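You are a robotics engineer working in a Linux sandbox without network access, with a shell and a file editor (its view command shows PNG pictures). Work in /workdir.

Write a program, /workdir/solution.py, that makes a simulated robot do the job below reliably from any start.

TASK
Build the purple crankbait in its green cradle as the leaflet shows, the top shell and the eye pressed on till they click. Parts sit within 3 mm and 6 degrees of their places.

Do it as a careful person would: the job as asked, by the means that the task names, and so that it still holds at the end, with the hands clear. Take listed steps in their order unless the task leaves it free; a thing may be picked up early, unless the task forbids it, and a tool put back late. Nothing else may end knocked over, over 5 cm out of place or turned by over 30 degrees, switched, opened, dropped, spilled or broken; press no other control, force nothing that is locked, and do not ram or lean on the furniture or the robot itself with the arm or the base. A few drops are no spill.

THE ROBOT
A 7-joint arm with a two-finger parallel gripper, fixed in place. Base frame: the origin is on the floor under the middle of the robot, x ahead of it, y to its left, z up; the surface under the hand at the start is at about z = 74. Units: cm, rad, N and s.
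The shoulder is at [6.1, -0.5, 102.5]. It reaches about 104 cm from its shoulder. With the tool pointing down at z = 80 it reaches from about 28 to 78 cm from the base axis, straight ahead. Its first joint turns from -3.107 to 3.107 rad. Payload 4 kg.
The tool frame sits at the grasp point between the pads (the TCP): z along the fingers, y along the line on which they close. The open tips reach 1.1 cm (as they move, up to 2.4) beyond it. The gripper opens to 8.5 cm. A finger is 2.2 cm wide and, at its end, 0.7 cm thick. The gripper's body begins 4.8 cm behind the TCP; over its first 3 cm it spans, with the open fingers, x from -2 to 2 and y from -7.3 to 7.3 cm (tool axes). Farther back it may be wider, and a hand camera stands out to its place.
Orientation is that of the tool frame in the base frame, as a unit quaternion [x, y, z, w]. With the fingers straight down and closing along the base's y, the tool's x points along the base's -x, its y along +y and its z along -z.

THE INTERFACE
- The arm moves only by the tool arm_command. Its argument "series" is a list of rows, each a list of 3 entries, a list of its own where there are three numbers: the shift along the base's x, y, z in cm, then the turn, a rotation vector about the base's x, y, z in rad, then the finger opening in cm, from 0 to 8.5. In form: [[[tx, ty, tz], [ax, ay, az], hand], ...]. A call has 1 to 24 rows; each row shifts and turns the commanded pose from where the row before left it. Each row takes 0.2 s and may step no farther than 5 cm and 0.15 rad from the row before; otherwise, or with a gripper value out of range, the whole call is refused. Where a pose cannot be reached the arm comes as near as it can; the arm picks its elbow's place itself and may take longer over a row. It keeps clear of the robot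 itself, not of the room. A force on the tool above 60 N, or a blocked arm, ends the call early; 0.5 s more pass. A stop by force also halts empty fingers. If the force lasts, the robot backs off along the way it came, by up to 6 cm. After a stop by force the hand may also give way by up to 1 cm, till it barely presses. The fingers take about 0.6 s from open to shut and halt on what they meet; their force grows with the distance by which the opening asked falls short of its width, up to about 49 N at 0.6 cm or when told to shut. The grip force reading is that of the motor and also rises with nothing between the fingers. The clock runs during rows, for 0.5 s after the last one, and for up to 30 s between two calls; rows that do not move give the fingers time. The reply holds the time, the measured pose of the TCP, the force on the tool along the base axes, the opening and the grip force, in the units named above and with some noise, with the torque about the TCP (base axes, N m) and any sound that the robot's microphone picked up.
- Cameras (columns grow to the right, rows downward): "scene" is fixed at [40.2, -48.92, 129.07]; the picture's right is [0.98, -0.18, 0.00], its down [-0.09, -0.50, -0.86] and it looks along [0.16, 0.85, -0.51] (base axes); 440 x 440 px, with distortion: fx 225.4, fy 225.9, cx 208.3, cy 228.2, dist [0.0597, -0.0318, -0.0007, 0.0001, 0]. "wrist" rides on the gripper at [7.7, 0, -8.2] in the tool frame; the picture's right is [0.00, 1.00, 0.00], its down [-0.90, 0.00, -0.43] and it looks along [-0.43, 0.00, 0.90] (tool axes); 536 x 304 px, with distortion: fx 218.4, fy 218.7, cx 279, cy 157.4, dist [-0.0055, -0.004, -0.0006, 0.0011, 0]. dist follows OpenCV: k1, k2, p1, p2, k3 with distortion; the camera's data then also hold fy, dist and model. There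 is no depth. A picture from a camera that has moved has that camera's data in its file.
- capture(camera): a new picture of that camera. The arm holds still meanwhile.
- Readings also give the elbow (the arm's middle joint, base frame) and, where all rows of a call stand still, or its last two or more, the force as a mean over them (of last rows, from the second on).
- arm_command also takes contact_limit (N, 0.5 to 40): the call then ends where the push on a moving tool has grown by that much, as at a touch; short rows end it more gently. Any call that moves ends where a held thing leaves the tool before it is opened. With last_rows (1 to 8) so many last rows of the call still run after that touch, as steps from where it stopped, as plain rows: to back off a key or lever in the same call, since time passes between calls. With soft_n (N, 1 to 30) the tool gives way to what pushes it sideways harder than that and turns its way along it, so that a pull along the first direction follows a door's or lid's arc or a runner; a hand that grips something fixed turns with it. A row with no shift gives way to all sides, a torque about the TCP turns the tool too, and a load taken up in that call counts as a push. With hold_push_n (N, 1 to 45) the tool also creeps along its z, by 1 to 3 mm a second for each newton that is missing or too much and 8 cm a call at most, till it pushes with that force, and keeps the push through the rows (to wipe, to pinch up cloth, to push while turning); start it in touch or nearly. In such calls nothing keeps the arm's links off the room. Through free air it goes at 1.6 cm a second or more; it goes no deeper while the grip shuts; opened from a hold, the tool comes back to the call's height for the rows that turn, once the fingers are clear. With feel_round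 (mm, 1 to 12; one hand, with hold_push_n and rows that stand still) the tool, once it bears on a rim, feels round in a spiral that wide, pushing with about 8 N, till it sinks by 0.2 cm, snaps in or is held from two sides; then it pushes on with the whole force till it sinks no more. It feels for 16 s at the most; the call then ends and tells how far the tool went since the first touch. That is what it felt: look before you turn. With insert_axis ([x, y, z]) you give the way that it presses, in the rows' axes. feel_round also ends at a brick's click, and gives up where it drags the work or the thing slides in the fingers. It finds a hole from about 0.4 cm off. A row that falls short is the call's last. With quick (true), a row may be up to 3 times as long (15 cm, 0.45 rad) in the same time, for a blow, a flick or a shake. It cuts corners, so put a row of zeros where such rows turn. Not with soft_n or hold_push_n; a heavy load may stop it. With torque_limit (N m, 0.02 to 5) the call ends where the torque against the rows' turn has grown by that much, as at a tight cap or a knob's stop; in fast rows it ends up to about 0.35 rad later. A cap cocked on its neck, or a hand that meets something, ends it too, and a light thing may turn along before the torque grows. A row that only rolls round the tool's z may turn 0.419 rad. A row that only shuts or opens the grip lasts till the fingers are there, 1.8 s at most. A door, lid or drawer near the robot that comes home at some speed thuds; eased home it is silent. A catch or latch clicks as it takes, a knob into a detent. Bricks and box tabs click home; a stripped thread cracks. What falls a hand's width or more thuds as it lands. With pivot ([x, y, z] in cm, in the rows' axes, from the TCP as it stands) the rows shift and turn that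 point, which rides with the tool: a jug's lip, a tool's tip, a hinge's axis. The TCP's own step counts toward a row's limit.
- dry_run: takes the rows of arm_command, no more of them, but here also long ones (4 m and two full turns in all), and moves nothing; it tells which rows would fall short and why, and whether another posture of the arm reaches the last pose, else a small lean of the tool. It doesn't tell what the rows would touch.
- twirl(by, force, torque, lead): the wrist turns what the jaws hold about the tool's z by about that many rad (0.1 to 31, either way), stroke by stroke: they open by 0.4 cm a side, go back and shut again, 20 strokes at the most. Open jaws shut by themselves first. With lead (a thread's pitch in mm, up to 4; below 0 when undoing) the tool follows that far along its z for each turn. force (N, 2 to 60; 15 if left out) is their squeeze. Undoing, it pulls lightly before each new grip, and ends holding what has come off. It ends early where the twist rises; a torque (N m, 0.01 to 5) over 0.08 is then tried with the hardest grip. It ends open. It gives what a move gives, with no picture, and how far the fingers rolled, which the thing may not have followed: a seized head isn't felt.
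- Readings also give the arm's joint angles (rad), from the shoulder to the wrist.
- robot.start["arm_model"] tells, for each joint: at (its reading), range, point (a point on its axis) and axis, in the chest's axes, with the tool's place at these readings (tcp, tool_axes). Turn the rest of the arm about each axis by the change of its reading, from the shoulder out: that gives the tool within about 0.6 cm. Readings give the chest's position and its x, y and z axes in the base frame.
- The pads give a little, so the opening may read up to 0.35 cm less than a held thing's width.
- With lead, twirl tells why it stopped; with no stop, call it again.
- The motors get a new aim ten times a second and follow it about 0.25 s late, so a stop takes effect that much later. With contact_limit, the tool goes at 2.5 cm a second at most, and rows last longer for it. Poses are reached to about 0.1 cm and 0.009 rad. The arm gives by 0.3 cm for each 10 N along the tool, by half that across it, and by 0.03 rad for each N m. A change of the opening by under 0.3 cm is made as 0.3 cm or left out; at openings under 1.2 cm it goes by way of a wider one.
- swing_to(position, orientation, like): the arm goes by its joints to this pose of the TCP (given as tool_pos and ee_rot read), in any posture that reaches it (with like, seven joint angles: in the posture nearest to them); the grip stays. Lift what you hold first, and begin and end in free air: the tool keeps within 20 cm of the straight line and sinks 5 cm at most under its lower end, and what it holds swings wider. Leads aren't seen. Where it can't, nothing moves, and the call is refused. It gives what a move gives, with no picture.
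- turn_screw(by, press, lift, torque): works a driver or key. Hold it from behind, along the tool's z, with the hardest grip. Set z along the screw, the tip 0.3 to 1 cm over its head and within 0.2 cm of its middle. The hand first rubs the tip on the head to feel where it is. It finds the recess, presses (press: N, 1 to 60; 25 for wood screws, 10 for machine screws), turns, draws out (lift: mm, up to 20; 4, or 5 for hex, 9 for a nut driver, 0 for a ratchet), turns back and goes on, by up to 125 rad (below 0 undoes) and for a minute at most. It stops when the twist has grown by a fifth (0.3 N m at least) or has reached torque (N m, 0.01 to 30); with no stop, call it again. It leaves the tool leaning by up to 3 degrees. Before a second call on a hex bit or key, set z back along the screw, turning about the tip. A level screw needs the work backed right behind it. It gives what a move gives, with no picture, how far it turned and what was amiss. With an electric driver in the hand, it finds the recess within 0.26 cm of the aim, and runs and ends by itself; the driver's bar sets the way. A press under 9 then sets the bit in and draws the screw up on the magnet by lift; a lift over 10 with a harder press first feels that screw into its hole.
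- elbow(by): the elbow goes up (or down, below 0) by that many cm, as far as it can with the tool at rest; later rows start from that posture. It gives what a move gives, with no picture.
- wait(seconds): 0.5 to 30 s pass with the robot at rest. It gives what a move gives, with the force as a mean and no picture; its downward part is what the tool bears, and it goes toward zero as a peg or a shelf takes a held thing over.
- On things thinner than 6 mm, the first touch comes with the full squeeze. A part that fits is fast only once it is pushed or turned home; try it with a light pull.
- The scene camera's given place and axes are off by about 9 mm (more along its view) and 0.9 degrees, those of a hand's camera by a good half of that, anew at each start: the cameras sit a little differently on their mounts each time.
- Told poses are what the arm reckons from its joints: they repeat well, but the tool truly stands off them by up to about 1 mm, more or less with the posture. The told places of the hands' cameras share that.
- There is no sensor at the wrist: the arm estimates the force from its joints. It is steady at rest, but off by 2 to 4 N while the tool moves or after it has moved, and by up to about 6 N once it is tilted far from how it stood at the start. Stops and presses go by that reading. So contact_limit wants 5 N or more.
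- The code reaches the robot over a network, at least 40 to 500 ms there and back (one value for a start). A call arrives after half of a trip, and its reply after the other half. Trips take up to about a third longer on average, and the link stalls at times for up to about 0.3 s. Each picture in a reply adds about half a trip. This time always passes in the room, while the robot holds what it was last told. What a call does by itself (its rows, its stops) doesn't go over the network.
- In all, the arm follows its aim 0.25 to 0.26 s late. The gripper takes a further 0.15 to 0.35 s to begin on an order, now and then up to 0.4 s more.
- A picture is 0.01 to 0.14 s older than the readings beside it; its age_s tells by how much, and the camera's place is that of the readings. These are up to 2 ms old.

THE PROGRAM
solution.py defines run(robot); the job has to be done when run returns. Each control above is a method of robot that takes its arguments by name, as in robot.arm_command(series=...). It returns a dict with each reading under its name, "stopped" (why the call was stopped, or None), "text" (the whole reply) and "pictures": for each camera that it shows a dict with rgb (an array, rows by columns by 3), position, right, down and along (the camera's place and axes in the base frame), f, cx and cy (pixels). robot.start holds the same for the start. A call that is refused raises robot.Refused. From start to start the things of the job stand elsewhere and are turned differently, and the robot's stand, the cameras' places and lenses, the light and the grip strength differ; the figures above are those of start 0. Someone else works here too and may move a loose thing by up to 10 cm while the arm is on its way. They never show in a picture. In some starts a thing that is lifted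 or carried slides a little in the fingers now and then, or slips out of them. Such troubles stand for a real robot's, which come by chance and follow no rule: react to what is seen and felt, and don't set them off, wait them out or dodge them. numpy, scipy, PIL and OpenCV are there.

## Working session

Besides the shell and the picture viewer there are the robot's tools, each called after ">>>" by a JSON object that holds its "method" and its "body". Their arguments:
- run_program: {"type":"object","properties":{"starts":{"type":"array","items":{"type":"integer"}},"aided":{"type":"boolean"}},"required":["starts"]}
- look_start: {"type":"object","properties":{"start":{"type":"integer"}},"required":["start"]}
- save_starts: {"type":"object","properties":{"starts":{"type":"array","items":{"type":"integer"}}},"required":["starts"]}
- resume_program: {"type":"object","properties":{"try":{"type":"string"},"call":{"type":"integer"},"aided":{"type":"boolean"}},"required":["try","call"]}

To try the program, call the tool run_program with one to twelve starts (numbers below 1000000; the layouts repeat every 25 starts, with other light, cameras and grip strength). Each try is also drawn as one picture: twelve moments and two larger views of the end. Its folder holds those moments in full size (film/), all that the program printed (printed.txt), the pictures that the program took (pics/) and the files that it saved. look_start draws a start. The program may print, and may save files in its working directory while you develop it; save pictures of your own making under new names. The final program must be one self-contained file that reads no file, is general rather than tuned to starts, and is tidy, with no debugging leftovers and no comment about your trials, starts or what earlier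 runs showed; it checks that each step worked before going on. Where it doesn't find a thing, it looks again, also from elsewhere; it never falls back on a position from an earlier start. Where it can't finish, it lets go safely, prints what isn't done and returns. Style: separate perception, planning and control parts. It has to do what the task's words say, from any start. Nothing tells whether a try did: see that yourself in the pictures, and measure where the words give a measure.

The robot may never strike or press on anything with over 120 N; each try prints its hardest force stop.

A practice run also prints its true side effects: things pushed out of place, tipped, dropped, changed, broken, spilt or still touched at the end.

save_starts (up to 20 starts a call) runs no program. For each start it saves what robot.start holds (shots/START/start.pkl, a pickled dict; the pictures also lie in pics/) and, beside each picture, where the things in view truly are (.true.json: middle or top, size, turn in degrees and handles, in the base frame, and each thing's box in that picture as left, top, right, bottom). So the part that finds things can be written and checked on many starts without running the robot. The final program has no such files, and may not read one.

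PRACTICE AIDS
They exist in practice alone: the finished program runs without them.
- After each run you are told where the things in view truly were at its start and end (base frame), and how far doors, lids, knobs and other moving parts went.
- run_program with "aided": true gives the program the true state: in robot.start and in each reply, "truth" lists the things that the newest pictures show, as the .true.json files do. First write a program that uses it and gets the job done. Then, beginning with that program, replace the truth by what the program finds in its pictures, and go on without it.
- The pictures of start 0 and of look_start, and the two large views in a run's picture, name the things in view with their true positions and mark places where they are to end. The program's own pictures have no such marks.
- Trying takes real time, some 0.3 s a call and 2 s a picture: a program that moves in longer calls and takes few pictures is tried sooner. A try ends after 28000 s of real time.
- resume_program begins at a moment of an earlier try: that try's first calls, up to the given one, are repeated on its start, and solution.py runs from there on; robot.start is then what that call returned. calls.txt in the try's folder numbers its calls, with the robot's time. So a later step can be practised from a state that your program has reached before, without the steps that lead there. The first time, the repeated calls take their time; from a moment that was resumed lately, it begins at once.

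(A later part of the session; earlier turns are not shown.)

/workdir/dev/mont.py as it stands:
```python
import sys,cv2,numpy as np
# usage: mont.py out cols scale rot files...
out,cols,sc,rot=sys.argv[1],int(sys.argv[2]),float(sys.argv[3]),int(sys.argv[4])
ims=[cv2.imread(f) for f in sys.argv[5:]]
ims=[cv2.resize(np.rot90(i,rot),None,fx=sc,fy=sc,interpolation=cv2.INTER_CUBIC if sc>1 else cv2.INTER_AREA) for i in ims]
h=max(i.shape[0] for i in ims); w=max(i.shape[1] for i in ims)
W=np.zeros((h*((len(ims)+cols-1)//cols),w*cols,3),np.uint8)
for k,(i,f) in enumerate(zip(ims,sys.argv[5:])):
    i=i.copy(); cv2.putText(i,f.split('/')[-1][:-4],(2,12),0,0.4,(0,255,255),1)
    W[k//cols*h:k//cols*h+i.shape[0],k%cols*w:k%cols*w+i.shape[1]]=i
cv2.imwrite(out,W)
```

>>> {"method": "run_program", "body": {"starts": [324,301,303,305,307,309,311,313,315,317,319,321]}}

```text
start 324: the program ran to its end; ended at 629 s after 397 calls; force stops 0; side effects: none; picture: runs/054_start324/film.png
truly, at the start (base frame, cm): lure cradle middle [59.4, 17.1, 75.2], turned 36.0 degrees; open lure shell middle [47.1, 42.1, 76.5], turned 135.0 degrees; rattle ball middle [58.5, -4.1, 76.5], turned -2.0 degrees; rattle ball middle [58.3, -9.1, 76.5], turned -2.0 degrees; rattle ball middle [58.1, -14.1, 76.5], turned -2.0 degrees; lead ballast middle [70.5, -9.6, 76.7], turned -2.0 degrees; brass swivel middle [63.8, -9.3, 76.5], turned -2.0 degrees; brass swivel middle [63.7, -14.3, 76.5], turned -2.0 degrees; diving lip middle [71.5, -16.1, 77.2], turned -2.0 degrees; top lure shell middle [59.1, 46.5, 76.5], turned -86.0 degrees; crankbait eye middle [60.2, -18.2, 76.3], turned -92.0 degrees; shell board middle [55.8, 43.1, 75.3], turned -80.0 degrees
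truly, at the end (base frame, cm): lure cradle middle [59.4, 17.1, 75.2], turned 36.0 degrees; open lure shell middle [59.6, 17.1, 76.7], turned 36.0 degrees; brass swivel middle [53.0, 12.4, 77.2], turned -143.0 degrees; brass swivel middle [60.0, 14.6, 77.2], turned -54.0 degrees; brass swivel middle [66.2, 21.9, 77.2], turned 37.0 degrees; diving lip middle [55.0, 10.2, 77.2], turned -99.0 degrees; top lure shell middle [59.6, 17.1, 77.9], turned 37.0 degrees; crankbait eye middle [54.5, 13.6, 78.6], turned -54.0 degrees; fittings board middle [65.5, -10.4, 75.2], turned -92.0 degrees; shell board middle [55.8, 43.1, 75.3], turned -80.0 degrees; crankbait leaflet middle [89.8, 19.5, 87.3], turned -92.0 degrees
The crankbait is built.

start 301: the program ran to its end; ended at 736 s after 407 calls; force stops 0; side effects: none; picture: runs/054_start301/film.png
truly, at the start (base frame, cm): lure cradle middle [53.8, -5.3, 75.2], turned -73.0 degrees; open lure shell middle [54.2, 26.3, 76.7], turned -110.0 degrees; rattle ball middle [51.2, -29.6, 76.5], turned 8.0 degrees; rattle ball middle [52.0, -34.6, 76.5], turned 8.0 degrees; rattle ball middle [52.7, -39.5, 76.5], turned 8.0 degrees; lead ballast middle [63.3, -27.8, 76.7], turned 8.0 degrees; lead ballast middle [64.0, -32.8, 76.7], turned 8.0 degrees; brass swivel middle [56.7, -28.8, 76.5], turned 8.0 degrees; brass swivel middle [57.4, -33.8, 76.5], turned 8.0 degrees; brass swivel middle [58.1, -38.7, 76.5], turned 8.0 degrees; diving lip middle [66.2, -39.1, 77.2], turned 8.0 degrees; top lure shell middle [62.6, 27.5, 76.4], turned 67.0 degrees; crankbait eye middle [55.4, -43.1, 76.3], turned -82.0 degrees; fittings board middle [59.2, -34.5, 75.2], turned -82.0 degrees; crankbait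 leaflet middle [85.5, -16.9, 87.3], turned -86.0 degrees; shell board middle [57.1, 23.4, 75.3], turned -110.0 degrees
truly, at the end (base frame, cm): lure cradle middle [53.8, -5.3, 75.2], turned -73.0 degrees; open lure shell middle [54.0, -5.3, 76.7], turned -73.0 degrees; brass swivel middle [51.7, 2.6, 77.2], turned 107.0 degrees; brass swivel middle [51.5, -5.0, 77.2], turned -164.0 degrees; brass swivel middle [56.4, -13.1, 77.2], turned -73.0 degrees; diving lip middle [48.7, 1.5, 77.2], turned 153.0 degrees; top lure shell middle [54.0, -5.3, 77.9], turned -73.0 degrees; crankbait eye middle [52.4, 0.7, 78.6], turned -163.0 degrees; shell board middle [57.1, 23.4, 75.3], turned -110.0 degrees; crankbait leaflet middle [85.5, -16.9, 87.3], turned -86.0 degrees; fittings board middle [59.2, -34.6, 75.2], turned -82.0 degrees
The crankbait is built.

start 303: the program ran to its end; ended at 747 s after 397 calls; force stops 0; side effects: none; picture: runs/054_start303/film.png
truly, at the start (base frame, cm): lure cradle middle [41.1, -48.3, 75.2], turned -61.0 degrees; open lure shell middle [50.5, -23.5, 76.5], turned 72.0 degrees; lead ballast middle [26.6, -68.5, 76.7], turned -48.0 degrees; diving lip middle [22.6, -73.7, 77.2], turned -48.0 degrees; top lure shell middle [64.3, -25.0, 76.5], turned -101.0 degrees; shell board middle [59.4, -24.1, 75.3], turned -101.0 degrees
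truly, at the end (base frame, cm): lure cradle middle [41.1, -48.3, 75.2], turned -61.0 degrees; open lure shell middle [41.3, -48.4, 76.7], turned -61.0 degrees; brass swivel middle [37.5, -41.1, 77.2], turned 118.0 degrees; brass swivel middle [38.8, -48.6, 77.2], turned -151.0 degrees; diving lip middle [34.9, -42.9, 77.2], turned 165.0 degrees; top lure shell middle [41.3, -48.4, 77.9], turned -61.0 degrees; crankbait eye middle [38.5, -42.8, 78.6], turned -151.0 degrees; crankbait leaflet middle [63.4, -62.8, 87.3], turned -134.0 degrees; fittings board middle [22.6, -65.4, 75.2], turned -138.0 degrees; shell board middle [59.4, -24.1, 75.3], turned -101.0 degrees
The crankbait is built.

start 305: the program ran to its end; ended at 940 s after 511 calls; force stops 0; side effects: none; picture: runs/054_start305/film.png
truly, at the start (base frame, cm): lure cradle middle [42.4, -49.1, 75.2], turned -31.0 degrees; open lure shell middle [78.3, -30.1, 76.7], turned -144.0 degrees; rattle ball middle [21.9, -56.8, 76.5], turned -29.0 degrees; rattle ball middle [19.5, -61.2, 76.5], turned -29.0 degrees; rattle ball middle [17.1, -65.6, 76.5], turned -29.0 degrees; lead ballast middle [32.6, -62.7, 76.7], turned -29.0 degrees; brass swivel middle [26.8, -59.5, 76.5], turned -29.0 degrees; brass swivel middle [24.4, -63.8, 76.5], turned -29.0 degrees; brass swivel middle [21.9, -68.2, 76.5], turned -29.0 degrees; diving lip middle [28.1, -73.3, 77.2], turned -29.0 degrees; top lure shell middle [81.9, -37.5, 76.5], turned -149.0 degrees; crankbait eye middle [17.1, -70.1, 76.3], turned -119.0 degrees; fittings board middle [25.3, -65.5, 75.2], turned -119.0 degrees
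truly, at the end (base frame, cm): lure cradle middle [42.4, -49.1, 75.2], turned -31.0 degrees; open lure shell middle [42.6, -49.2, 76.7], turned -31.0 degrees; brass swivel middle [35.6, -44.8, 77.2], turned 148.0 degrees; brass swivel middle [40.4, -50.6, 77.2], turned -122.0 degrees; brass swivel middle [49.5, -53.5, 77.2], turned -31.0 degrees; diving lip middle [34.4, -47.6, 77.2], turned -167.0 degrees; top lure shell middle [42.6, -49.2, 77.9], turned -32.0 degrees; crankbait eye middle [37.4, -45.8, 78.6], turned -122.0 degrees; fittings board middle [25.3, -65.5, 75.2], turned -119.0 degrees; crankbait leaflet middle [63.7, -67.6, 87.3], turned -133.0 degrees
Trouble: the part slipped out of the fingers
The crankbait is built.

start 307: the program ran to its end; ended at 778 s after 415 calls; force stops 0; side effects: none; picture: runs/054_start307/film.png
truly, at the start (base frame, cm): lure cradle middle [67.4, 9.0, 75.2], turned -175.0 degrees; open lure shell middle [64.1, 38.8, 76.6], turned 146.0 degrees; rattle ball middle [62.5, -6.2, 76.5], turned -4.0 degrees; rattle ball middle [62.1, -11.1, 76.5], turned -4.0 degrees; rattle ball middle [61.7, -16.1, 76.5], turned -4.0 degrees; lead ballast middle [74.7, -7.1, 76.7], turned -4.0 degrees; lead ballast middle [74.3, -12.1, 76.7], turned -4.0 degrees; brass swivel middle [67.6, -11.6, 76.5], turned -4.0 degrees; brass swivel middle [67.2, -16.5, 76.5], turned -4.0 degrees; diving lip middle [75.0, -18.6, 77.2], turned -4.0 degrees; top lure shell middle [74.7, 47.3, 76.5], turned -58.0 degrees; crankbait eye middle [63.6, -20.3, 76.3], turned -94.0 degrees; fittings board middle [69.2, -12.7, 75.2], turned -94.0 degrees
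truly, at the end (base frame, cm): lure cradle middle [67.4, 9.0, 75.2], turned -175.0 degrees; open lure shell middle [67.5, 9.0, 76.7], turned -175.0 degrees; brass swivel middle [75.8, 9.6, 77.2], turned 5.0 degrees; brass swivel middle [68.5, 11.4, 77.2], turned 96.0 degrees; brass swivel middle [59.4, 8.2, 77.2], turned -175.0 degrees; diving lip middle [75.1, 12.6, 77.2], turned 50.0 degrees; top lure shell middle [67.5, 9.0, 77.9], turned -175.0 degrees; crankbait eye middle [73.7, 9.4, 78.6], turned -84.0 degrees; crankbait leaflet middle [96.6, 17.8, 87.3], turned -90.0 degrees; fittings board middle [69.2, -12.7, 75.2], turned -94.0 degrees; shell board middle [70.7, 44.8, 75.3], turned -59.0 degrees
The crankbait is built.

start 309: the program ran to its end; ended at 749 s after 444 calls; force stops 0; side effects: none; picture: runs/054_start309/film.png
truly, at the start (base frame, cm): lure cradle middle [64.7, -1.9, 75.2], turned 82.0 degrees; open lure shell middle [48.0, 18.2, 76.1], turned 163.0 degrees; rattle ball middle [52.2, -23.2, 76.5], turned -15.0 degrees; rattle ball middle [50.9, -28.0, 76.5], turned -15.0 degrees; rattle ball middle [49.6, -32.9, 76.5], turned -15.0 degrees; lead ballast middle [64.0, -26.4, 76.7], turned -15.0 degrees; lead ballast middle [62.7, -31.2, 76.7], turned -15.0 degrees; brass swivel middle [57.6, -24.6, 76.5], turned -15.0 degrees; brass swivel middle [56.3, -29.5, 76.5], turned -15.0 degrees; brass swivel middle [55.0, -34.3, 76.5], turned -15.0 degrees; diving lip middle [62.2, -37.8, 77.2], turned -15.0 degrees; top lure shell middle [62.5, 24.6, 76.5], turned 92.0 degrees; crankbait eye middle [50.7, -37.3, 76.3], turned -105.0 degrees; fittings board middle [57.6, -30.9, 75.2], turned -105.0 degrees
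truly, at the end (base frame, cm): lure cradle middle [64.7, -1.9, 75.2], turned 82.0 degrees; open lure shell middle [64.9, -1.7, 76.7], turned 82.0 degrees; brass swivel middle [63.6, -9.9, 77.2], turned -98.0 degrees; brass swivel middle [67.0, -3.1, 77.2], turned -8.0 degrees; diving lip middle [66.8, -10.1, 77.2], turned -52.0 degrees; top lure shell middle [64.9, -1.7, 77.9], turned 82.0 degrees; crankbait eye middle [63.9, -7.9, 78.6], turned 173.0 degrees; crankbait leaflet middle [85.1, -0.5, 87.3], turned -92.0 degrees; fittings board middle [57.6, -30.8, 75.2], turned -105.0 degrees; shell board middle [56.1, 25.9, 75.3], turned -91.0 degrees
Trouble: the part slipped out of the fingers
The crankbait is built.

start 311: the program ran to its end; ended at 663 s after 390 calls; force stops 0; side effects: none; picture: runs/054_start311/film.png
truly, at the start (base frame, cm): lure cradle middle [40.5, -45.5, 75.2], turned 105.0 degrees; open lure shell middle [55.5, -20.5, 76.6], turned 71.0 degrees; rattle ball middle [18.7, -57.3, 76.5], turned -45.0 degrees; rattle ball middle [15.2, -60.8, 76.5], turned -45.0 degrees; rattle ball middle [11.7, -64.4, 76.5], turned -45.0 degrees; lead ballast middle [27.4, -65.8, 76.7], turned -45.0 degrees; lead ballast middle [23.9, -69.4, 76.7], turned -45.0 degrees; brass swivel middle [22.6, -61.1, 76.5], turned -45.0 degrees; brass swivel middle [19.1, -64.7, 76.5], turned -45.0 degrees; brass swivel middle [15.6, -68.3, 76.5], turned -45.0 degrees; diving lip middle [20.2, -74.9, 77.2], turned -45.0 degrees; top lure shell middle [63.6, -31.6, 76.5], turned -126.0 degrees; crankbait eye middle [10.4, -68.8, 76.3], turned -135.0 degrees; fittings board middle [19.6, -66.6, 75.2], turned -135.0 degrees
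truly, at the end (base frame, cm): lure cradle middle [40.5, -45.5, 75.2], turned 105.0 degrees; open lure shell middle [40.6, -45.6, 76.7], turned 105.0 degrees; brass swivel middle [42.6, -53.6, 77.2], turned -74.0 degrees; brass swivel middle [43.1, -46.0, 77.2], turned 16.0 degrees; brass swivel middle [38.4, -37.8, 77.2], turned 105.0 degrees; diving lip middle [45.5, -52.4, 77.2], turned -30.0 degrees; top lure shell middle [40.6, -45.6, 77.9], turned 106.0 degrees; crankbait eye middle [42.1, -51.6, 78.6], turned -165.0 degrees; crankbait leaflet middle [60.4, -65.4, 87.3], turned -135.0 degrees; fittings board middle [19.6, -66.6, 75.2], turned -134.0 degrees; shell board middle [59.6, -28.6, 75.3], turned -126.0 degrees
The crankbait is built.

start 313: the program ran to its end; ended at 675 s after 426 calls; force stops 0; side effects: none; picture: runs/054_start313/film.png
truly, at the start (base frame, cm): lure cradle middle [38.5, 57.3, 75.2], turned 126.0 degrees; open lure shell middle [8.7, 81.9, 76.6], turned 70.0 degrees; rattle ball middle [48.2, 38.8, 76.5], turned 36.0 degrees; rattle ball middle [51.1, 34.8, 76.5], turned 36.0 degrees; rattle ball middle [54.1, 30.7, 76.5], turned 36.0 degrees; lead ballast middle [61.1, 41.9, 76.7], turned 36.0 degrees; brass swivel middle [52.7, 42.0, 76.5], turned 36.0 degrees; brass swivel middle [55.6, 38.0, 76.5], turned 36.0 degrees; brass swivel middle [58.6, 33.9, 76.5], turned 36.0 degrees; diving lip middle [65.8, 37.3, 77.2], turned 36.0 degrees; top lure shell middle [22.5, 83.5, 76.5], turned -71.0 degrees; crankbait eye middle [58.2, 28.7, 76.3], turned -54.0 degrees; fittings board middle [57.6, 38.1, 75.2], turned -54.0 degrees
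truly, at the end (base frame, cm): lure cradle middle [38.6, 57.3, 75.2], turned 126.0 degrees; open lure shell middle [38.6, 57.6, 76.7], turned 127.0 degrees; brass swivel middle [43.4, 50.9, 77.2], turned -53.0 degrees; brass swivel middle [41.1, 58.1, 77.2], turned 37.0 degrees; brass swivel middle [33.7, 64.1, 77.2], turned 126.0 degrees; diving lip middle [45.7, 52.9, 77.2], turned -9.0 degrees; top lure shell middle [38.6, 57.6, 77.9], turned 127.0 degrees; crankbait eye middle [42.1, 52.5, 78.6], turned 36.0 degrees; fittings board middle [57.5, 38.2, 75.2], turned -54.0 degrees; crankbait leaflet middle [58.3, 78.1, 87.3], turned -45.0 degrees; shell board middle [17.8, 81.9, 75.3], turned -71.0 degrees
The crankbait is built.

start 315: the program ran to its end; ended at 733 s after 409 calls; force stops 0; side effects: none; picture: runs/054_start315/film.png
truly, at the start (base frame, cm): lure cradle middle [57.8, -10.0, 75.2], turned -105.0 degrees; open lure shell middle [61.2, 28.6, 76.5], turned -89.0 degrees; rattle ball middle [52.4, -31.4, 76.5], turned -6.0 degrees; rattle ball middle [51.9, -36.3, 76.5], turned -6.0 degrees; rattle ball middle [51.3, -41.3, 76.5], turned -6.0 degrees; lead ballast middle [64.5, -32.6, 76.7], turned -6.0 degrees; lead ballast middle [64.0, -37.6, 76.7], turned -6.0 degrees; brass swivel middle [57.9, -31.9, 76.5], turned -6.0 degrees; brass swivel middle [57.4, -36.9, 76.5], turned -6.0 degrees; brass swivel middle [56.8, -41.9, 76.5], turned -6.0 degrees; diving lip middle [64.5, -44.2, 77.2], turned -6.0 degrees; top lure shell middle [69.8, 23.7, 76.5], turned -98.0 degrees; crankbait eye middle [53.1, -45.5, 76.3], turned -96.0 degrees
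truly, at the end (base frame, cm): lure cradle middle [57.8, -10.0, 75.2], turned -105.0 degrees; open lure shell middle [58.0, -9.9, 76.7], turned -105.0 degrees; brass swivel middle [60.4, -2.0, 77.2], turned 75.0 degrees; brass swivel middle [56.1, -8.3, 77.2], turned 164.0 degrees; diving lip middle [57.2, -1.5, 77.2], turned 120.0 degrees; top lure shell middle [58.0, -9.9, 77.9], turned -105.0 degrees; crankbait eye middle [59.8, -3.9, 78.6], turned -14.0 degrees; crankbait leaflet middle [84.7, -19.8, 87.3], turned -85.0 degrees; shell board middle [69.4, 23.7, 75.3], turned -99.0 degrees; fittings board middle [58.9, -38.0, 75.2], turned -96.0 degrees
The crankbait is built.

start 317: the program ran to its end; ended at 1028 s after 619 calls; force stops 0; side effects: none; picture: runs/054_start317/film.png
truly, at the start (base frame, cm): lure cradle middle [27.9, -61.4, 75.2], turned -88.0 degrees; open lure shell middle [58.6, -50.7, 76.4], turned 141.0 degrees; rattle ball middle [14.9, -56.0, 76.5], turned -93.0 degrees; rattle ball middle [9.9, -55.8, 76.5], turned -93.0 degrees; rattle ball middle [4.9, -55.6, 76.5], turned -93.0 degrees; lead ballast middle [14.4, -68.2, 76.7], turned -93.0 degrees; lead ballast middle [9.4, -68.0, 76.7], turned -93.0 degrees; brass swivel middle [14.7, -61.5, 76.5], turned -93.0 degrees; brass swivel middle [9.7, -61.3, 76.5], turned -93.0 degrees; brass swivel middle [4.7, -61.1, 76.5], turned -93.0 degrees; diving lip middle [2.8, -68.9, 77.2], turned -93.0 degrees; top lure shell middle [59.3, -66.4, 76.5], turned -174.0 degrees; crankbait eye middle [0.9, -57.6, 76.3], turned 177.0 degrees; fittings board middle [8.6, -62.9, 75.2], turned 177.0 degrees
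truly, at the end (base frame, cm): lure cradle middle [27.9, -61.4, 75.2], turned -88.0 degrees; open lure shell middle [58.5, -51.5, 76.6], turned 158.0 degrees; lead ballast middle [14.4, -68.2, 76.7], turned -93.0 degrees; lead ballast middle [9.4, -68.0, 76.7], turned -93.0 degrees; brass swivel middle [14.7, -61.5, 76.5], turned -93.0 degrees; brass swivel middle [9.7, -61.3, 76.5], turned -93.0 degrees; brass swivel middle [4.7, -61.1, 76.5], turned -93.0 degrees; diving lip middle [2.8, -68.9, 77.2], turned -93.0 degrees; top lure shell middle [59.3, -66.4, 76.5], turned -174.0 degrees; crankbait eye middle [0.9, -57.6, 76.3], turned 177.0 degrees; shell board middle [56.5, -60.4, 75.3], turned -173.0 degrees
Trouble: the open shell is not where it was
Trouble: the open shell is not where it was
Trouble: the open shell is not where it was
Trouble: the open shell is not where it was
Trouble: the open shell is not where it was
Trouble: the open shell is not where it was
Trouble: the open shell is not where it was
Trouble: the open shell is not where it was
Trouble: the open shell is not where it was
Trouble: the open shell is not where it was
Trouble: the open shell is not where it was
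Trouble: the open shell is not where it was
Trouble: the open shell is not where it was
Trouble: the open shell is not where it was
Trouble: the open shell is not where it was
Trouble: the open shell is not where it was
Trouble: the open shell is not where it was
Trouble: the open shell is not where it was
Trouble: the open shell is not where it was
Trouble: the open shell is not where it was
Trouble: the open shell is not where it was
Trouble: the open shell is not where it was
Trouble: the open shell is not where it was
Trouble: the open shell is not where it was
Not done: the open shell is not in the cradle; one ballast is not in its seat; one ballast is not in its seat; one rattle ball is not in its seat; one rattle ball is not in its seat; one rattle ball is not in its seat; one swivel is not in its seat; one swivel is not in its seat; one swivel is not in its seat; one diving lip is not in its seat; one eye is not in its seat; the top shell is not pressed on; the eye is not pressed in.

start 319: the program ran to its end; ended at 692 s after 400 calls; force stops 0; side effects: none; picture: runs/054_start319/film.png
truly, at the start (base frame, cm): lure cradle middle [49.1, -43.5, 75.2], turned -135.0 degrees; open lure shell middle [67.1, -16.1, 76.6], turned 108.0 degrees; lead ballast middle [36.7, -61.7, 76.7], turned -37.0 degrees; brass swivel middle [31.4, -57.7, 76.5], turned -37.0 degrees; brass swivel middle [28.4, -61.7, 76.5], turned -37.0 degrees; diving lip middle [30.7, -71.6, 77.2], turned -37.0 degrees; top lure shell middle [72.7, -29.0, 76.5], turned -129.0 degrees; crankbait eye middle [20.3, -66.8, 76.3], turned -127.0 degrees
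truly, at the end (base frame, cm): lure cradle middle [49.1, -43.5, 75.2], turned -135.0 degrees; brass swivel middle [55.2, -37.9, 77.2], turned 45.0 degrees; brass swivel middle [48.4, -41.2, 77.2], turned 134.0 degrees; diving lip middle [52.7, -35.9, 77.2], turned 92.0 degrees; top lure shell middle [49.2, -43.6, 77.9], turned -135.0 degrees; crankbait eye middle [53.7, -39.4, 78.6], turned -45.0 degrees; crankbait leaflet middle [68.9, -60.5, 87.3], turned -134.0 degrees; shell board middle [68.8, -25.8, 75.3], turned -129.0 degrees; fittings board middle [29.1, -63.4, 75.2], turned -127.0 degrees
The crankbait is built.

start 321: the program ran to its end; ended at 678 s after 406 calls; force stops 0; side effects: none; picture: runs/054_start321/film.png
truly, at the start (base frame, cm): lure cradle middle [55.7, -4.8, 75.2], turned -116.0 degrees; open lure shell middle [58.2, 24.1, 76.7], turned -93.0 degrees; rattle ball middle [47.7, -28.6, 76.5], turned 8.0 degrees; rattle ball middle [49.2, -38.5, 76.5], turned 8.0 degrees; lead ballast middle [59.8, -26.8, 76.7], turned 8.0 degrees; lead ballast middle [60.5, -31.7, 76.7], turned 8.0 degrees; brass swivel middle [53.2, -27.8, 76.5], turned 8.0 degrees; brass swivel middle [53.9, -32.7, 76.5], turned 8.0 degrees; brass swivel middle [54.6, -37.7, 76.5], turned 8.0 degrees; diving lip middle [62.6, -38.0, 77.2], turned 8.0 degrees; top lure shell middle [67.7, 23.6, 76.5], turned -93.0 degrees; crankbait eye middle [51.9, -42.1, 76.3], turned -82.0 degrees; fittings board middle [55.7, -33.5, 75.2], turned -82.0 degrees
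truly, at the end (base frame, cm): lure cradle middle [55.7, -4.8, 75.2], turned -116.0 degrees; open lure shell middle [55.9, -4.8, 76.7], turned -116.0 degrees; brass swivel middle [59.7, 2.6, 77.2], turned 66.0 degrees; brass swivel middle [54.4, -2.8, 77.2], turned 156.0 degrees; diving lip middle [56.8, 3.5, 77.2], turned 109.0 degrees; top lure shell middle [55.9, -4.8, 77.9], turned -116.0 degrees; crankbait eye middle [58.8, 0.7, 78.6], turned -26.0 degrees; shell board middle [62.7, 23.9, 75.3], turned -93.0 degrees; crankbait leaflet middle [85.3, -13.0, 87.3], turned -94.0 degrees; fittings board middle [55.7, -33.5, 75.2], turned -82.0 degrees
The crankbait is built.
```

```bash
cd /workdir; ls runs/054_start317/pics/*.png | xargs -n1 basename | head -50 | tr '\n' ' '; echo; sed -n 75,200p src/65_eyes.py
```

```text
000_scene.png 000_wrist.png 003_wrist.png 005_wrist.png 006_wrist.png 008_wrist.png 011_wrist.png 013_wrist.png 016_wrist.png 019_wrist.png 022_wrist.png 024_wrist.png 026_wrist.png 029_wrist.png 031_wrist.png 033_wrist.png 036_wrist.png 038_wrist.png 042_wrist.png 053_wrist.png 058_wrist.png 060_wrist.png 063_wrist.png 065_wrist.png 067_wrist.png 069_wrist.png 072_wrist.png 074_wrist.png 076_wrist.png 079_wrist.png 083_wrist.png 088_wrist.png 090_wrist.png 092_wrist.png 095_wrist.png 097_wrist.png 099_wrist.png 101_wrist.png 104_wrist.png 106_wrist.png 108_wrist.png 112_wrist.png 117_wrist.png 119_wrist.png 121_wrist.png 123_wrist.png 125_wrist.png 128_wrist.png 130_wrist.png 132_wrist.png 
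            views.append(self.look())
        mount, fit = calibrate_mount(views, self.mount, cradle)
        if not fit.good():
            raise Trouble("the views of the cradle do not agree")
        self.mount, self.calibrated = mount, True
        self.site.update(CRADLE, fit.pose)

    def find(self, thing, near):
        """Searches from high up, first near a point, and takes what two views agree on."""
        known = self.site.at.get(thing)
        for aside, outward in self.SWEEP:
            centre = self.beside(near, aside, outward)
            view = self.overview(centre)
            fits = [thing.fit([view], known)] if known else []
            if not fits or not fits[0].good(0.92):
                fits += thing.candidates(view, centre, thing.search_radius)
            for fit in sorted(fits, key=lambda fit: -fit.merit):
                if fit.good(thing.least_share - 0.05):
                    views = [view, self.overview(self.beside(fit.pose.p, -0.12))]
                    fit = thing.fit(views, fit.pose)
                    if fit.good(thing.least_share) and (thing is not BOARD or self._bears_fittings(views, fit.pose)):
                        return self.site.update(thing, fit.pose)
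        raise Trouble(f"the {thing.name} was not found")

    def _bears_fittings(self, views, pose):
        """Tells the fittings board from other boards: it is near its last place, or the fittings are on it."""
        known = self.site.at.get(BOARD)
        if known and known.distance(pose) < 15 and known.angle(pose) < 0.75:
            return True
        return np.median([part.kind.check(views, pose * part.home).score for part in self.site.parts[-5:]]) > 0.12

    def find_shell_board(self, near):
        """Notes where the empty board is, against which a fallen part may have rolled."""
        views = [self.overview(self.beside(near, aside, -8)) for aside in (0.1, -0.1)]
        fits = [SHELL_BOARD.fit(views, fit.pose) for view in views
                for fit in SHELL_BOARD.candidates(view, near, SHELL_BOARD.search_radius)]
        fits = [fit for fit in fits
                if fit.good(SHELL_BOARD.least_share) and fit.pose.distance(self.site.at[BOARD]) > 18]
        if fits:
            self.site.update(SHELL_BOARD, max(fits, key=lambda fit: fit.merit).pose)

    def track(self, thing, view, spread=None):
        """Measures a thing anew in a close view. False if it is not where it was."""
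        fit = thing.fit([view], self.site.at[thing], 0.6, spread)
        if fit.good(thing.least_share, 25):
            self.site.update(thing, fit.pose)
        return fit.good(thing.least_share, 25)

    def held_shell(self, shell, view, guesses, spread=IN_FINGERS):
        """A held shell's pose in the tool frame. The shell is then hidden in the view."""
        fit = max((shell.fit([view], view.tool * guess, 0.7, spread) for guess in guesses), key=lambda fit: fit.share)
        if not fit.good(0.45, 25):
            raise Trouble(f"the {shell.name} is not seen in the fingers")
        view.hide(fit.pose(shell.solids[0]))
        return view.tool.inverse() * fit.pose

    def shows_seated(self, kind, pose):
        """Whether close views show a fitting at the pose of its seat."""
        views = self.close_views(pose.p)
        sighting = kind.refine(views, pose, [0.2, 0.2, 0.1, 0.05, 0.05, 0.08])
        if kind is SWIVEL and kind.check(views, pose * Pose.level(0, 0, 0, np.pi)).score > sighting.score:
            return False
        return sighting.score > kind.sure and level_distance(sighting.pose.p, pose.p) < 0.3

    def find_part(self, part):
        """Searches for a fitting that has gone astray, in ever wider circles."""
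        best = Sighting(0, None)
        for count, place in enumerate(self._likely_places(part)):
            best = best_first([best] + self._close_sightings(part, place))[0]
            if best.score > part.kind.sure * (1 if count < 4 else 0.82):
                break
        if best.score < 0.6 * part.kind.sure:
            part.not_at, part.vain_searches = [], part.vain_searches + 1
            raise (Trouble if part.vain_searches < 2 else Hopeless)(f"the {part.kind.name} was not found")
        part.astray, part.dimly_seen = best.pose, best.score < 1.1 * part.kind.sure

    def _close_sightings(self, part, place):
        """What close views show round a place. A part at the rim of these is looked at again."""
        found = self._sightings(part, self.close_views(place), place, 4.5, 0.2)
        if found and found[0].score > 0.8 * part.kind.sure and level_distance(found[0].pose.p, place) > 3:
            return self._sightings(part, self.close_views(found[0].pose.p), found[0].pose.p, 3, 0.2)
        return found

    def _likely_places(self, part):
        """Yields where a part was left, then what wide views suggest, and the lure, on which they show little."""
        last, places = np.r_[part.astray.p[:2], min(part.astray.p[2], TABLE + 4)], []
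        yield last
        for aside, outward in self.PART_SWEEP:
            centre = self.beside(last, aside, outward)
            views = [self.overview(self.beside(centre, side), 20) for side in (-0.13, 0.13)]
            for sighting in self._sightings(part, views, centre, 19, 0.3):
                place = sighting.pose.p
                if sighting.score > 0.45 * part.kind.sure and all(level_distance(place, p) > 2 for p in places):
                    places.append(place)
                    yield place
            if aside == outward == 0:
                yield from self.site.at[OPEN_SHELL](box((-6, 0, 6), (0,), (0,)))

    def _sightings(self, part, views, centre, radius, spacing):
        """Where views may show a part within a radius of a centre, the likeliest first."""
        found = part.kind.search(views, self.site.ground(part, centre, radius, spacing))
        found += [part.kind.check(views, pose).favoured() for pose in self.site.made_places(part)
                  if level_distance(pose.p, centre) < radius]
        return best_first(sighting for sighting in found
                          if self.site.may_be_at(part, sighting.pose.p) and not self.site.sunk(part, sighting.pose))xargs: basename: terminated by signal 13
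```

```bash
cd /workdir && python dev/mont.py /tmp/m.png 3 0.8 0 $(ls runs/054_start317/pics/*wrist.png | sed -n '11,28p')
```

```text
(no output)
```

View /tmp/m.png

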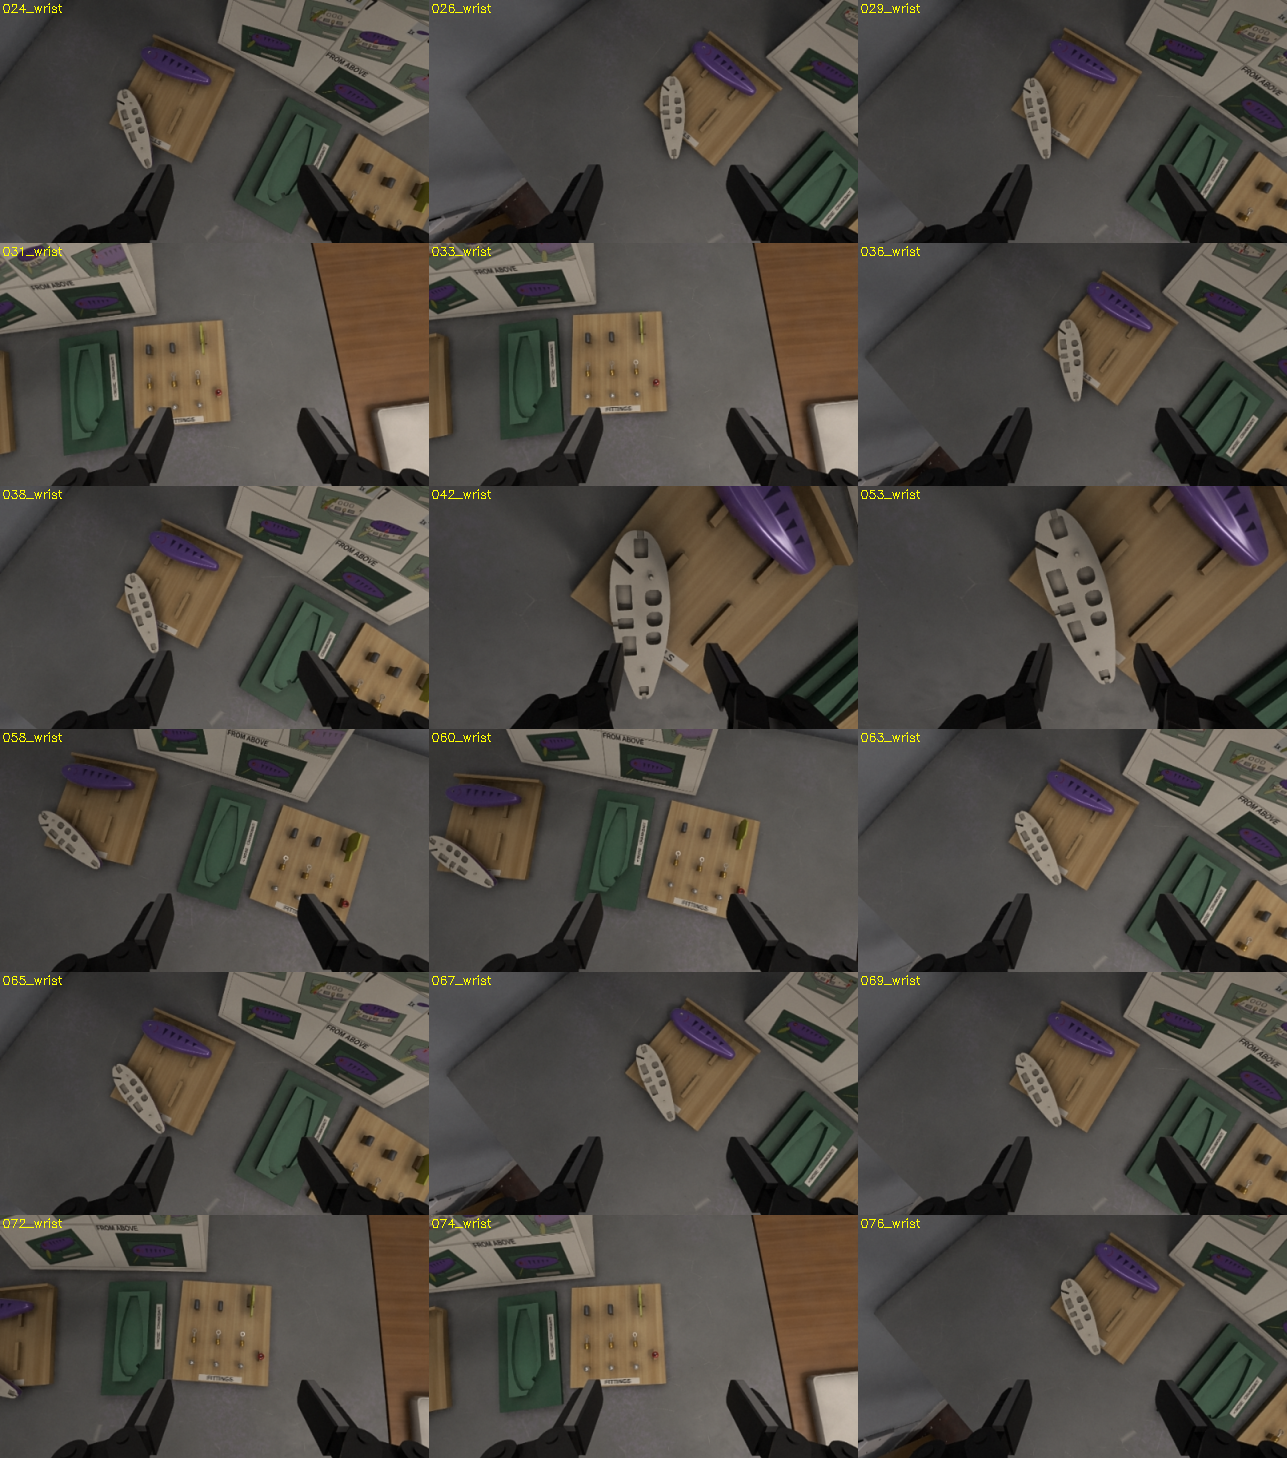

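```bash
cd /workdir && cat src/30_vision.py; sed -n 1,75p src/35_search.py; grep -n -A4 "^OPEN_SHELL = \|^TOP_SHELL = " src/*.py; cat runs/054_start317/pics/083_wrist.json | cut -c1-600
```

```text
# ======================================================================================
# Perception
# ======================================================================================

CHANNELS = {"light": (0.3, 0.55, 0.15), "pale": (0.1, 0.4, 0.5), "purple": (0, -1, 1),
            "yellow": (0.5, 0.5, -1), "red": (1, -1, 0), "lime": (-0.5, 1.5, -1)}


def told_camera(picture):
    u, _, vt = np.linalg.svd(np.array([picture[k] for k in ("right", "down", "along")], float).T)
    return Pose(picture["position"], u @ vt)


class View:
    """A picture with its camera; the hand camera is placed by the tool's pose and its mount."""

    def __init__(self, picture, white, tool=None, mount=None, gap=WIDE_OPEN):
        self.rgb = np.asarray(picture["rgb"], np.float32)[..., :3] / np.float32(white)
        self.camera = told_camera(picture) if tool is None else tool * mount
        self.focal = np.array([picture["f"], picture.get("fy", picture["f"])], float)
        self.centre = np.array([picture["cx"], picture["cy"]], float)
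        self.distortion = np.array(picture.get("dist", np.zeros(5)), float)
        self.tool, self.gap = tool, gap
        self._images = {}
        self.clear = np.ones(self.rgb.shape[:2], np.uint8)
        if tool is not None:
            for body in finger_bodies(gap):
                self.hide(tool(body))

    def hide(self, cloud, margin=2):
        """Leaves the picture of a convex body out of all later measurements."""
        hull = cv2.convexHull(np.round(self.project(cloud)).clip(-5000, 5000).astype(np.int32))
        cv2.fillConvexPoly(self.clear, hull, 0)
        cv2.polylines(self.clear, [hull], True, 0, 2 * margin - 1)

    def project(self, points, camera=None):
        camera = camera or self.camera
        local = (np.asarray(points, float) - camera.p) @ camera.R
        depth = np.maximum(local[..., 2], 0.05)
        x, y = local[..., 0] / depth, local[..., 1] / depth
        k1, k2, p1, p2 = self.distortion[:4]
        r = np.minimum(x * x + y * y, 2.5)
        near_x, near_y = np.clip(x, -2, 2), np.clip(y, -2, 2)
        radial = 1 + k1 * r + k2 * r * r
        bent = np.stack([x * radial + 2 * p1 * near_x * near_y + p2 * (r + 2 * near_x ** 2),
                         y * radial + 2 * p2 * near_x * near_y + p1 * (r + 2 * near_y ** 2)], -1)
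        return bent * self.focal + self.centre

    def project_edge(self, pose, points, tangents, to_dark):
        """The pixels of edge points, with the edge's direction and the way to its dark side there."""
        pixels = self.project(pose(points))
        along = unit(self.project(pose(points + 0.02 * tangents)) - pixels)
        normals = np.c_[-along[:, 1], along[:, 0]]
        normals *= np.sign(np.sum(normals * (self.project(pose(points + 0.02 * to_dark)) - pixels), 1))[:, None]
        return pixels, along, normals

    def _image(self, key, make):
        if key not in self._images:
            self._images[key] = make()
        return self._images[key]

    def channel(self, name):
        return self._image(("channel", name), lambda: self.rgb @ np.float32(CHANNELS[name]))

    def likeness(self, colour):
        return self._image(("colour", colour), lambda: np.float32(likeness(self.rgb, colour)))

    def slopes(self):
        """How the logarithm of the colour changes along the columns and along the rows."""
        return self._image("slopes", lambda: np.gradient(np.log(cv2.GaussianBlur(self.rgb, (0, 0), 0.8) + 15),
                                                         axis=(1, 0)))

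    def shows(self, pixels):
        """Which pixels lie in the picture and are not hidden."""
        height, width = self.clear.shape
        u, v = np.moveaxis(np.round(np.clip(pixels, -9, 9999)).astype(int), -1, 0)
        inside = (u > 0) & (u < width - 1) & (v > 0) & (v < height - 1)
        return inside & (self.clear[v.clip(0, height - 1), u.clip(0, width - 1)] > 0)


def sample(image, pixels):
    pixels = np.clip(pixels, -99, 9999).astype(np.float32)
    return cv2.remap(image, pixels[..., 0], pixels[..., 1], cv2.INTER_LINEAR, borderMode=cv2.BORDER_REPLICATE)


class EdgeMatches:
    """Where a view shows the edges of a shape, searched across each edge within a reach in pixels."""

    STEP = 0.5
    LEAST_CONTRAST = 5.0

    def __init__(self, view, edges, pose, reach, masked=True):
        eye = pose.inverse()(view.camera.p)
        found = [self._search(view, edge, pose, eye, reach, masked) for edge in edges]
        self.points, self.normals, self.pixels, self.weights = (np.concatenate(part) for part in zip(*found))
        self.view = view

    def _search(self, view, edge, pose, eye, reach, masked):
        points, tangents, to_dark = edge.seen_from(eye)
        pixels, along, normals = view.project_edge(pose, points, tangents, to_dark)
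        if masked:
            shown = view.shows(pixels + 1.5 * normals) & view.shows(pixels - 1.5 * normals)
            points, pixels, along, normals = points[shown], pixels[shown], along[shown], normals[shown]
        if not len(points):
            return points, normals, pixels, np.zeros(0)
        offsets = np.arange(-reach - 2, reach + 2.01, self.STEP)
        line = pixels[:, None] + offsets[None, :, None] * normals[:, None]
        image = view.channel(edge.channel)
        profile = sum(sample(image, line + k * along[:, None]) for k in (-1, 0, 1)) / 3
        contrast = self._drop(profile)[:, 1:-1]
        # A lens blurs light, not picture values: brightness edges are located with the gamma undone.
        drop = self._drop(profile ** 2.2 if edge.channel in ("light", "pale") else profile)
        before, here, after, offsets = drop[:, :-2], drop[:, 1:-1], drop[:, 2:], offsets[3:-3]
        peaks = (here >= before) & (here > after) & (contrast > self.LEAST_CONTRAST)
        if masked:
            peaks &= view.shows(line)[:, 3:-3]
        merit = peaks * np.sqrt(np.maximum(contrast, 0)) * np.exp(-0.5 * (offsets / reach) ** 2)
        pick = np.arange(len(points)), merit.argmax(1)
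        a, b, c = before[pick], here[pick], after[pick]
        shift = offsets[pick[1]] + self.STEP * np.clip(0.5 * (a - c) / np.minimum(a - 2 * b + c, -1e-3), -1, 1)
        weights = peaks[pick] * np.clip(contrast[pick] / 20, 0, 1)
        return points, normals, pixels + shift[:, None] * normals, weights

    @staticmethod
    def _drop(profile):
        return (profile[:, :-4] + profile[:, 1:-3] - profile[:, 3:-1] - profile[:, 4:]) / 1.5

    def misses(self, pose, camera=None):
        """How far, in pixels, each edge point of the shape at a pose is from its match."""
        return np.sum((self.view.project(pose(self.points), camera) - self.pixels) * self.normals, axis=1)


EDGE_NOISE = 0.6


def robust_solve(misses, weights, start, spread, tolerance):
    """The numbers, expected within a spread round zero, that best remove the misses."""
    x, spread = np.array(start, float), np.array(spread, float)
    free = np.flatnonzero(spread > 0)
    base = misses(x)
    slopes = np.array([(misses(x + 1e-4 * np.eye(len(x))[k]) - base) / 1e-4 for k in free]).T
    step = np.zeros(len(free))
    for _ in range(5):
        trust = weights / (1 + ((base + slopes @ step) / tolerance) ** 2) ** 2 / EDGE_NOISE ** 2
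        normal = slopes.T @ (slopes * trust[:, None]) + np.diag(spread[free] ** -2.0)
        step = -np.linalg.solve(normal, slopes.T @ (trust * base) + x[free] / spread[free] ** 2)
    x[free] += step
    return x


class Fit:
    """A measured pose, the number of edge points in view and the share of them that agree."""

    def __init__(self, pose, matches):
        self.pose = pose
        agree = np.concatenate([(abs(m.misses(pose)) < 1.0) & (m.weights > 0) for m in matches])
        self.count = len(agree)
        self.share = float(agree.mean()) if len(agree) else 0.0
        self.merit = self.share * min(self.count, 120)

    def good(self, share=0.6, count=40):
        return self.share >= share and self.count >= count


def narrowing(reach):
    reaches = [reach]
    while reaches[-1] > 2:
        reaches.append(max(2, round(reaches[-1] * 0.65)))
    return reaches + [2]


def fit_pose(views, edges, guess, spread, reach=6):
    """Moves a shape from a guess, within a spread for each of its six freedoms, onto its edges."""
    x = np.zeros(6)
    for r in narrowing(reach):
        matches = [EdgeMatches(view, edges, guess.nudged(x), r) for view in views]
        weights = np.concatenate([m.weights for m in matches])
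        if np.count_nonzero(weights) < 4:
            break

        def misses(step):
            pose = guess.nudged(step)
            return np.concatenate([m.misses(pose) for m in matches])

        x = robust_solve(misses, weights, x, spread, 0.6 * r)
    return Fit(guess.nudged(x), matches)


def calibrate_mount(views, mount, cradle):
    """How the hand camera truly sits, from views of the cradle and of the fingers in them."""
    edges = CRADLE_EDGES + HOLLOW_EDGES
    x = np.zeros(12)
    spread = [0.6] * 3 + [0.015] * 3 + [2, 2, 0.3, 0.004, 0.004, 0.1]
    for reach in (14, 10, 7, 5, 3, 2, 2):
        matches = [EdgeMatches(view, edges, cradle.nudged(x[6:]), reach) for view in views]
        fingers = [EdgeMatches(view, finger_edges(view.gap), view.tool, reach, masked=False) for view in views]

        def misses(values):
            on_tool, pose = mount.nudged(values[:6]), cradle.nudged(values[6:])
            return np.concatenate([m.misses(pose, m.view.tool * on_tool) for m in matches]
                                  + [m.misses(m.view.tool, m.view.tool * on_tool) for m in fingers])

        x = robust_solve(misses, np.concatenate([m.weights for m in matches + fingers]), x, spread, 0.6 * reach)
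        for view in views:
            view.camera = view.tool * mount.nudged(x[:6])
    return mount.nudged(x[:6]), Fit(cradle.nudged(x[6:]), matches)


def white_point(picture):
    """The colour cast of a picture, taken from its grey table and scaled to a standard brightness."""
    rgb = cv2.blur(np.asarray(picture["rgb"], np.float32)[..., :3], (5, 5))[::3, ::3].reshape(-1, 3)
    logs = np.log(rgb[(rgb.min(1) > 40) & (rgb.max(1) < 250)])
    if len(logs) < 100:
        return np.ones(3)
    tints, cast = logs - logs.mean(1, keepdims=True), np.zeros(3)
    for radius in (0.2, 0.12, 0.08, 0.06):
        weights = np.exp(-np.sum((tints - cast) ** 2, axis=1) / radius ** 2) + 1e-12
        cast = weights @ tints / weights.sum()
    return np.exp(cast + weights @ logs.mean(1) / weights.sum()) / 110


def ramp(value, low, high):
    return np.clip((value - low) / (high - low), 0, 1)


def likeness(rgb, colour):
    """From 0 to 1, how much pixels look like a colour."""
    r, g, b = np.moveaxis(np.log(rgb + 8), -1, 0)
    if colour == "green":
        return ramp(g - r, 0.07, 0.17) * ramp(g - b, 0.02, 0.1)
    if colour == "wood":
        return ramp(r - b, 0.18, 0.35) * ramp(r - g, 0.04, 0.1) * ramp(r - g, 0.6, 0.45)
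    if colour == "purple":
        return ramp(b - g, 0.2, 0.4) * ramp(r - g, 0.0, 0.1)
    if colour == "lime":
        return ramp(g - b, 0.4, 0.65) * ramp(r - g, 0.18, 0.11) * ramp(r - g, -0.25, -0.15)
    if colour == "red":
        return ramp(r - g, 0.35, 0.6) * ramp(abs(g - b), 0.3, 0.2)
    if colour == "brass":
        return ramp(g - b, 0.38, 0.56) * ramp(r - g, 0.08, 0.15) * ramp(r - g, 0.45, 0.35)
    if colour == "black":
        return ramp(r, np.log(110), np.log(75))
    grey = ramp(abs(r - b - 0.05), 0.32, 0.2) * ramp(abs(g - r), 0.16, 0.08)
    if colour == "table":
        return ramp(abs(g - np.log(110)), 0.55, 0.45) * grey
    if colour == "lead":
        return ramp(g, np.log(150), np.log(110)) * ramp(g - b, 0.09, 0.04) * grey
    if colour == "steel":
        return ramp(g, np.log(60), np.log(100)) * grey
    return ramp(g, np.log(85), np.log(175)) * grey


class PlanView:
    """A view redrawn as seen from straight above, true at one height."""

    def __init__(self, view, centre, radius, z, cell):
        self.origin, self.z, self.cell = np.asarray(centre)[:2] - radius, z, cell
        steps = np.arange(0, 2 * radius, cell)
        xs, ys = np.meshgrid(self.origin[0] + steps, self.origin[1] + steps)
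        pixels = view.project(np.dstack([xs, ys, np.full(xs.shape, z)]))
        self.rgb, self.shown = sample(view.rgb, pixels), view.shows(pixels)

    def matches(self, pattern, count=3, turns=60):
        """The best separate (score, level pose) pairs for a pattern.

        A pattern is a list of (colour, outline, cut-out or None, weight): the score is the
        weighted sum of the colour's mean likeness in these areas.
        """
        radius = max(np.linalg.norm(outline, axis=1).max() for _, outline, _, _ in pattern)
        half = int(radius / self.cell) + 2
        maps = {colour: ((likeness(self.rgb, colour) - 0.4) * self.shown).astype(np.float32)
                for colour, *_ in pattern}
        best, best_yaw = np.full(self.shown.shape, -9.0), np.zeros(self.shown.shape)
        for yaw in np.arange(turns) * 2 * np.pi / turns:
            score = sum(cv2.filter2D(image, -1, self._kernel(pattern, colour, yaw, half),
                                     borderType=cv2.BORDER_CONSTANT) for colour, image in maps.items())
            best_yaw[score > best] = yaw
            best = np.maximum(best, score)
        found = []
        for _ in range(count):
            row, column = np.unravel_index(best.argmax(), best.shape)
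            x, y = self.origin + self.cell * np.array([column, row])
            found.append((best[row, column], Pose.level(x, y, self.z, best_yaw[row, column])))
src/35_search.py:136:OPEN_SHELL = Thing("open shell",
src/35_search.py-137-                   [("white", shell_outline(), None, 2.0), ("white", shell_outline(1.12, 1.4), shell_outline(), -1.2)]
src/35_search.py-138-                   + [("white", rectangle(x, y, 1.8, 0.9), None, -0.22) for x, y in BALLAST_POCKETS]
src/35_search.py-139-                   + [("white", rectangle(x, y, 0.9, 0.9), None, -0.12) for x, y in BALL_POCKETS],
src/35_search.py-140-                   3.0, 3.0, OPEN_SHELL_EDGES, OPEN_SHELL_SOLIDS, LYING)
src/35_search.py:141:TOP_SHELL = Thing("top shell",
src/35_search.py-142-                  [("purple", shell_outline(), None, 1.0), ("purple", shell_outline(1.2, 1.6), shell_outline(), -1.0)],
src/35_search.py-143-                  2.4, 1.6, TOP_SHELL_EDGES, [SHELL_DOME], LYING)
src/35_search.py-144-
src/35_search.py-145-
{"position": [54.51, -48.11, 89.59], "right": [0.3897, 0.8966, -0.2104], "down": [0.8344, -0.2469, 0.4928], "along": [0.3898, -0.3676, -0.8443], "f": 218.4, "cx": 279.0, "cy": 157.4, "fy": 218.7, "dist": [-0.0055, -0.004, -0.0006, 0.0011, 0], "model": "radial", "age_s": 0.027}
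```

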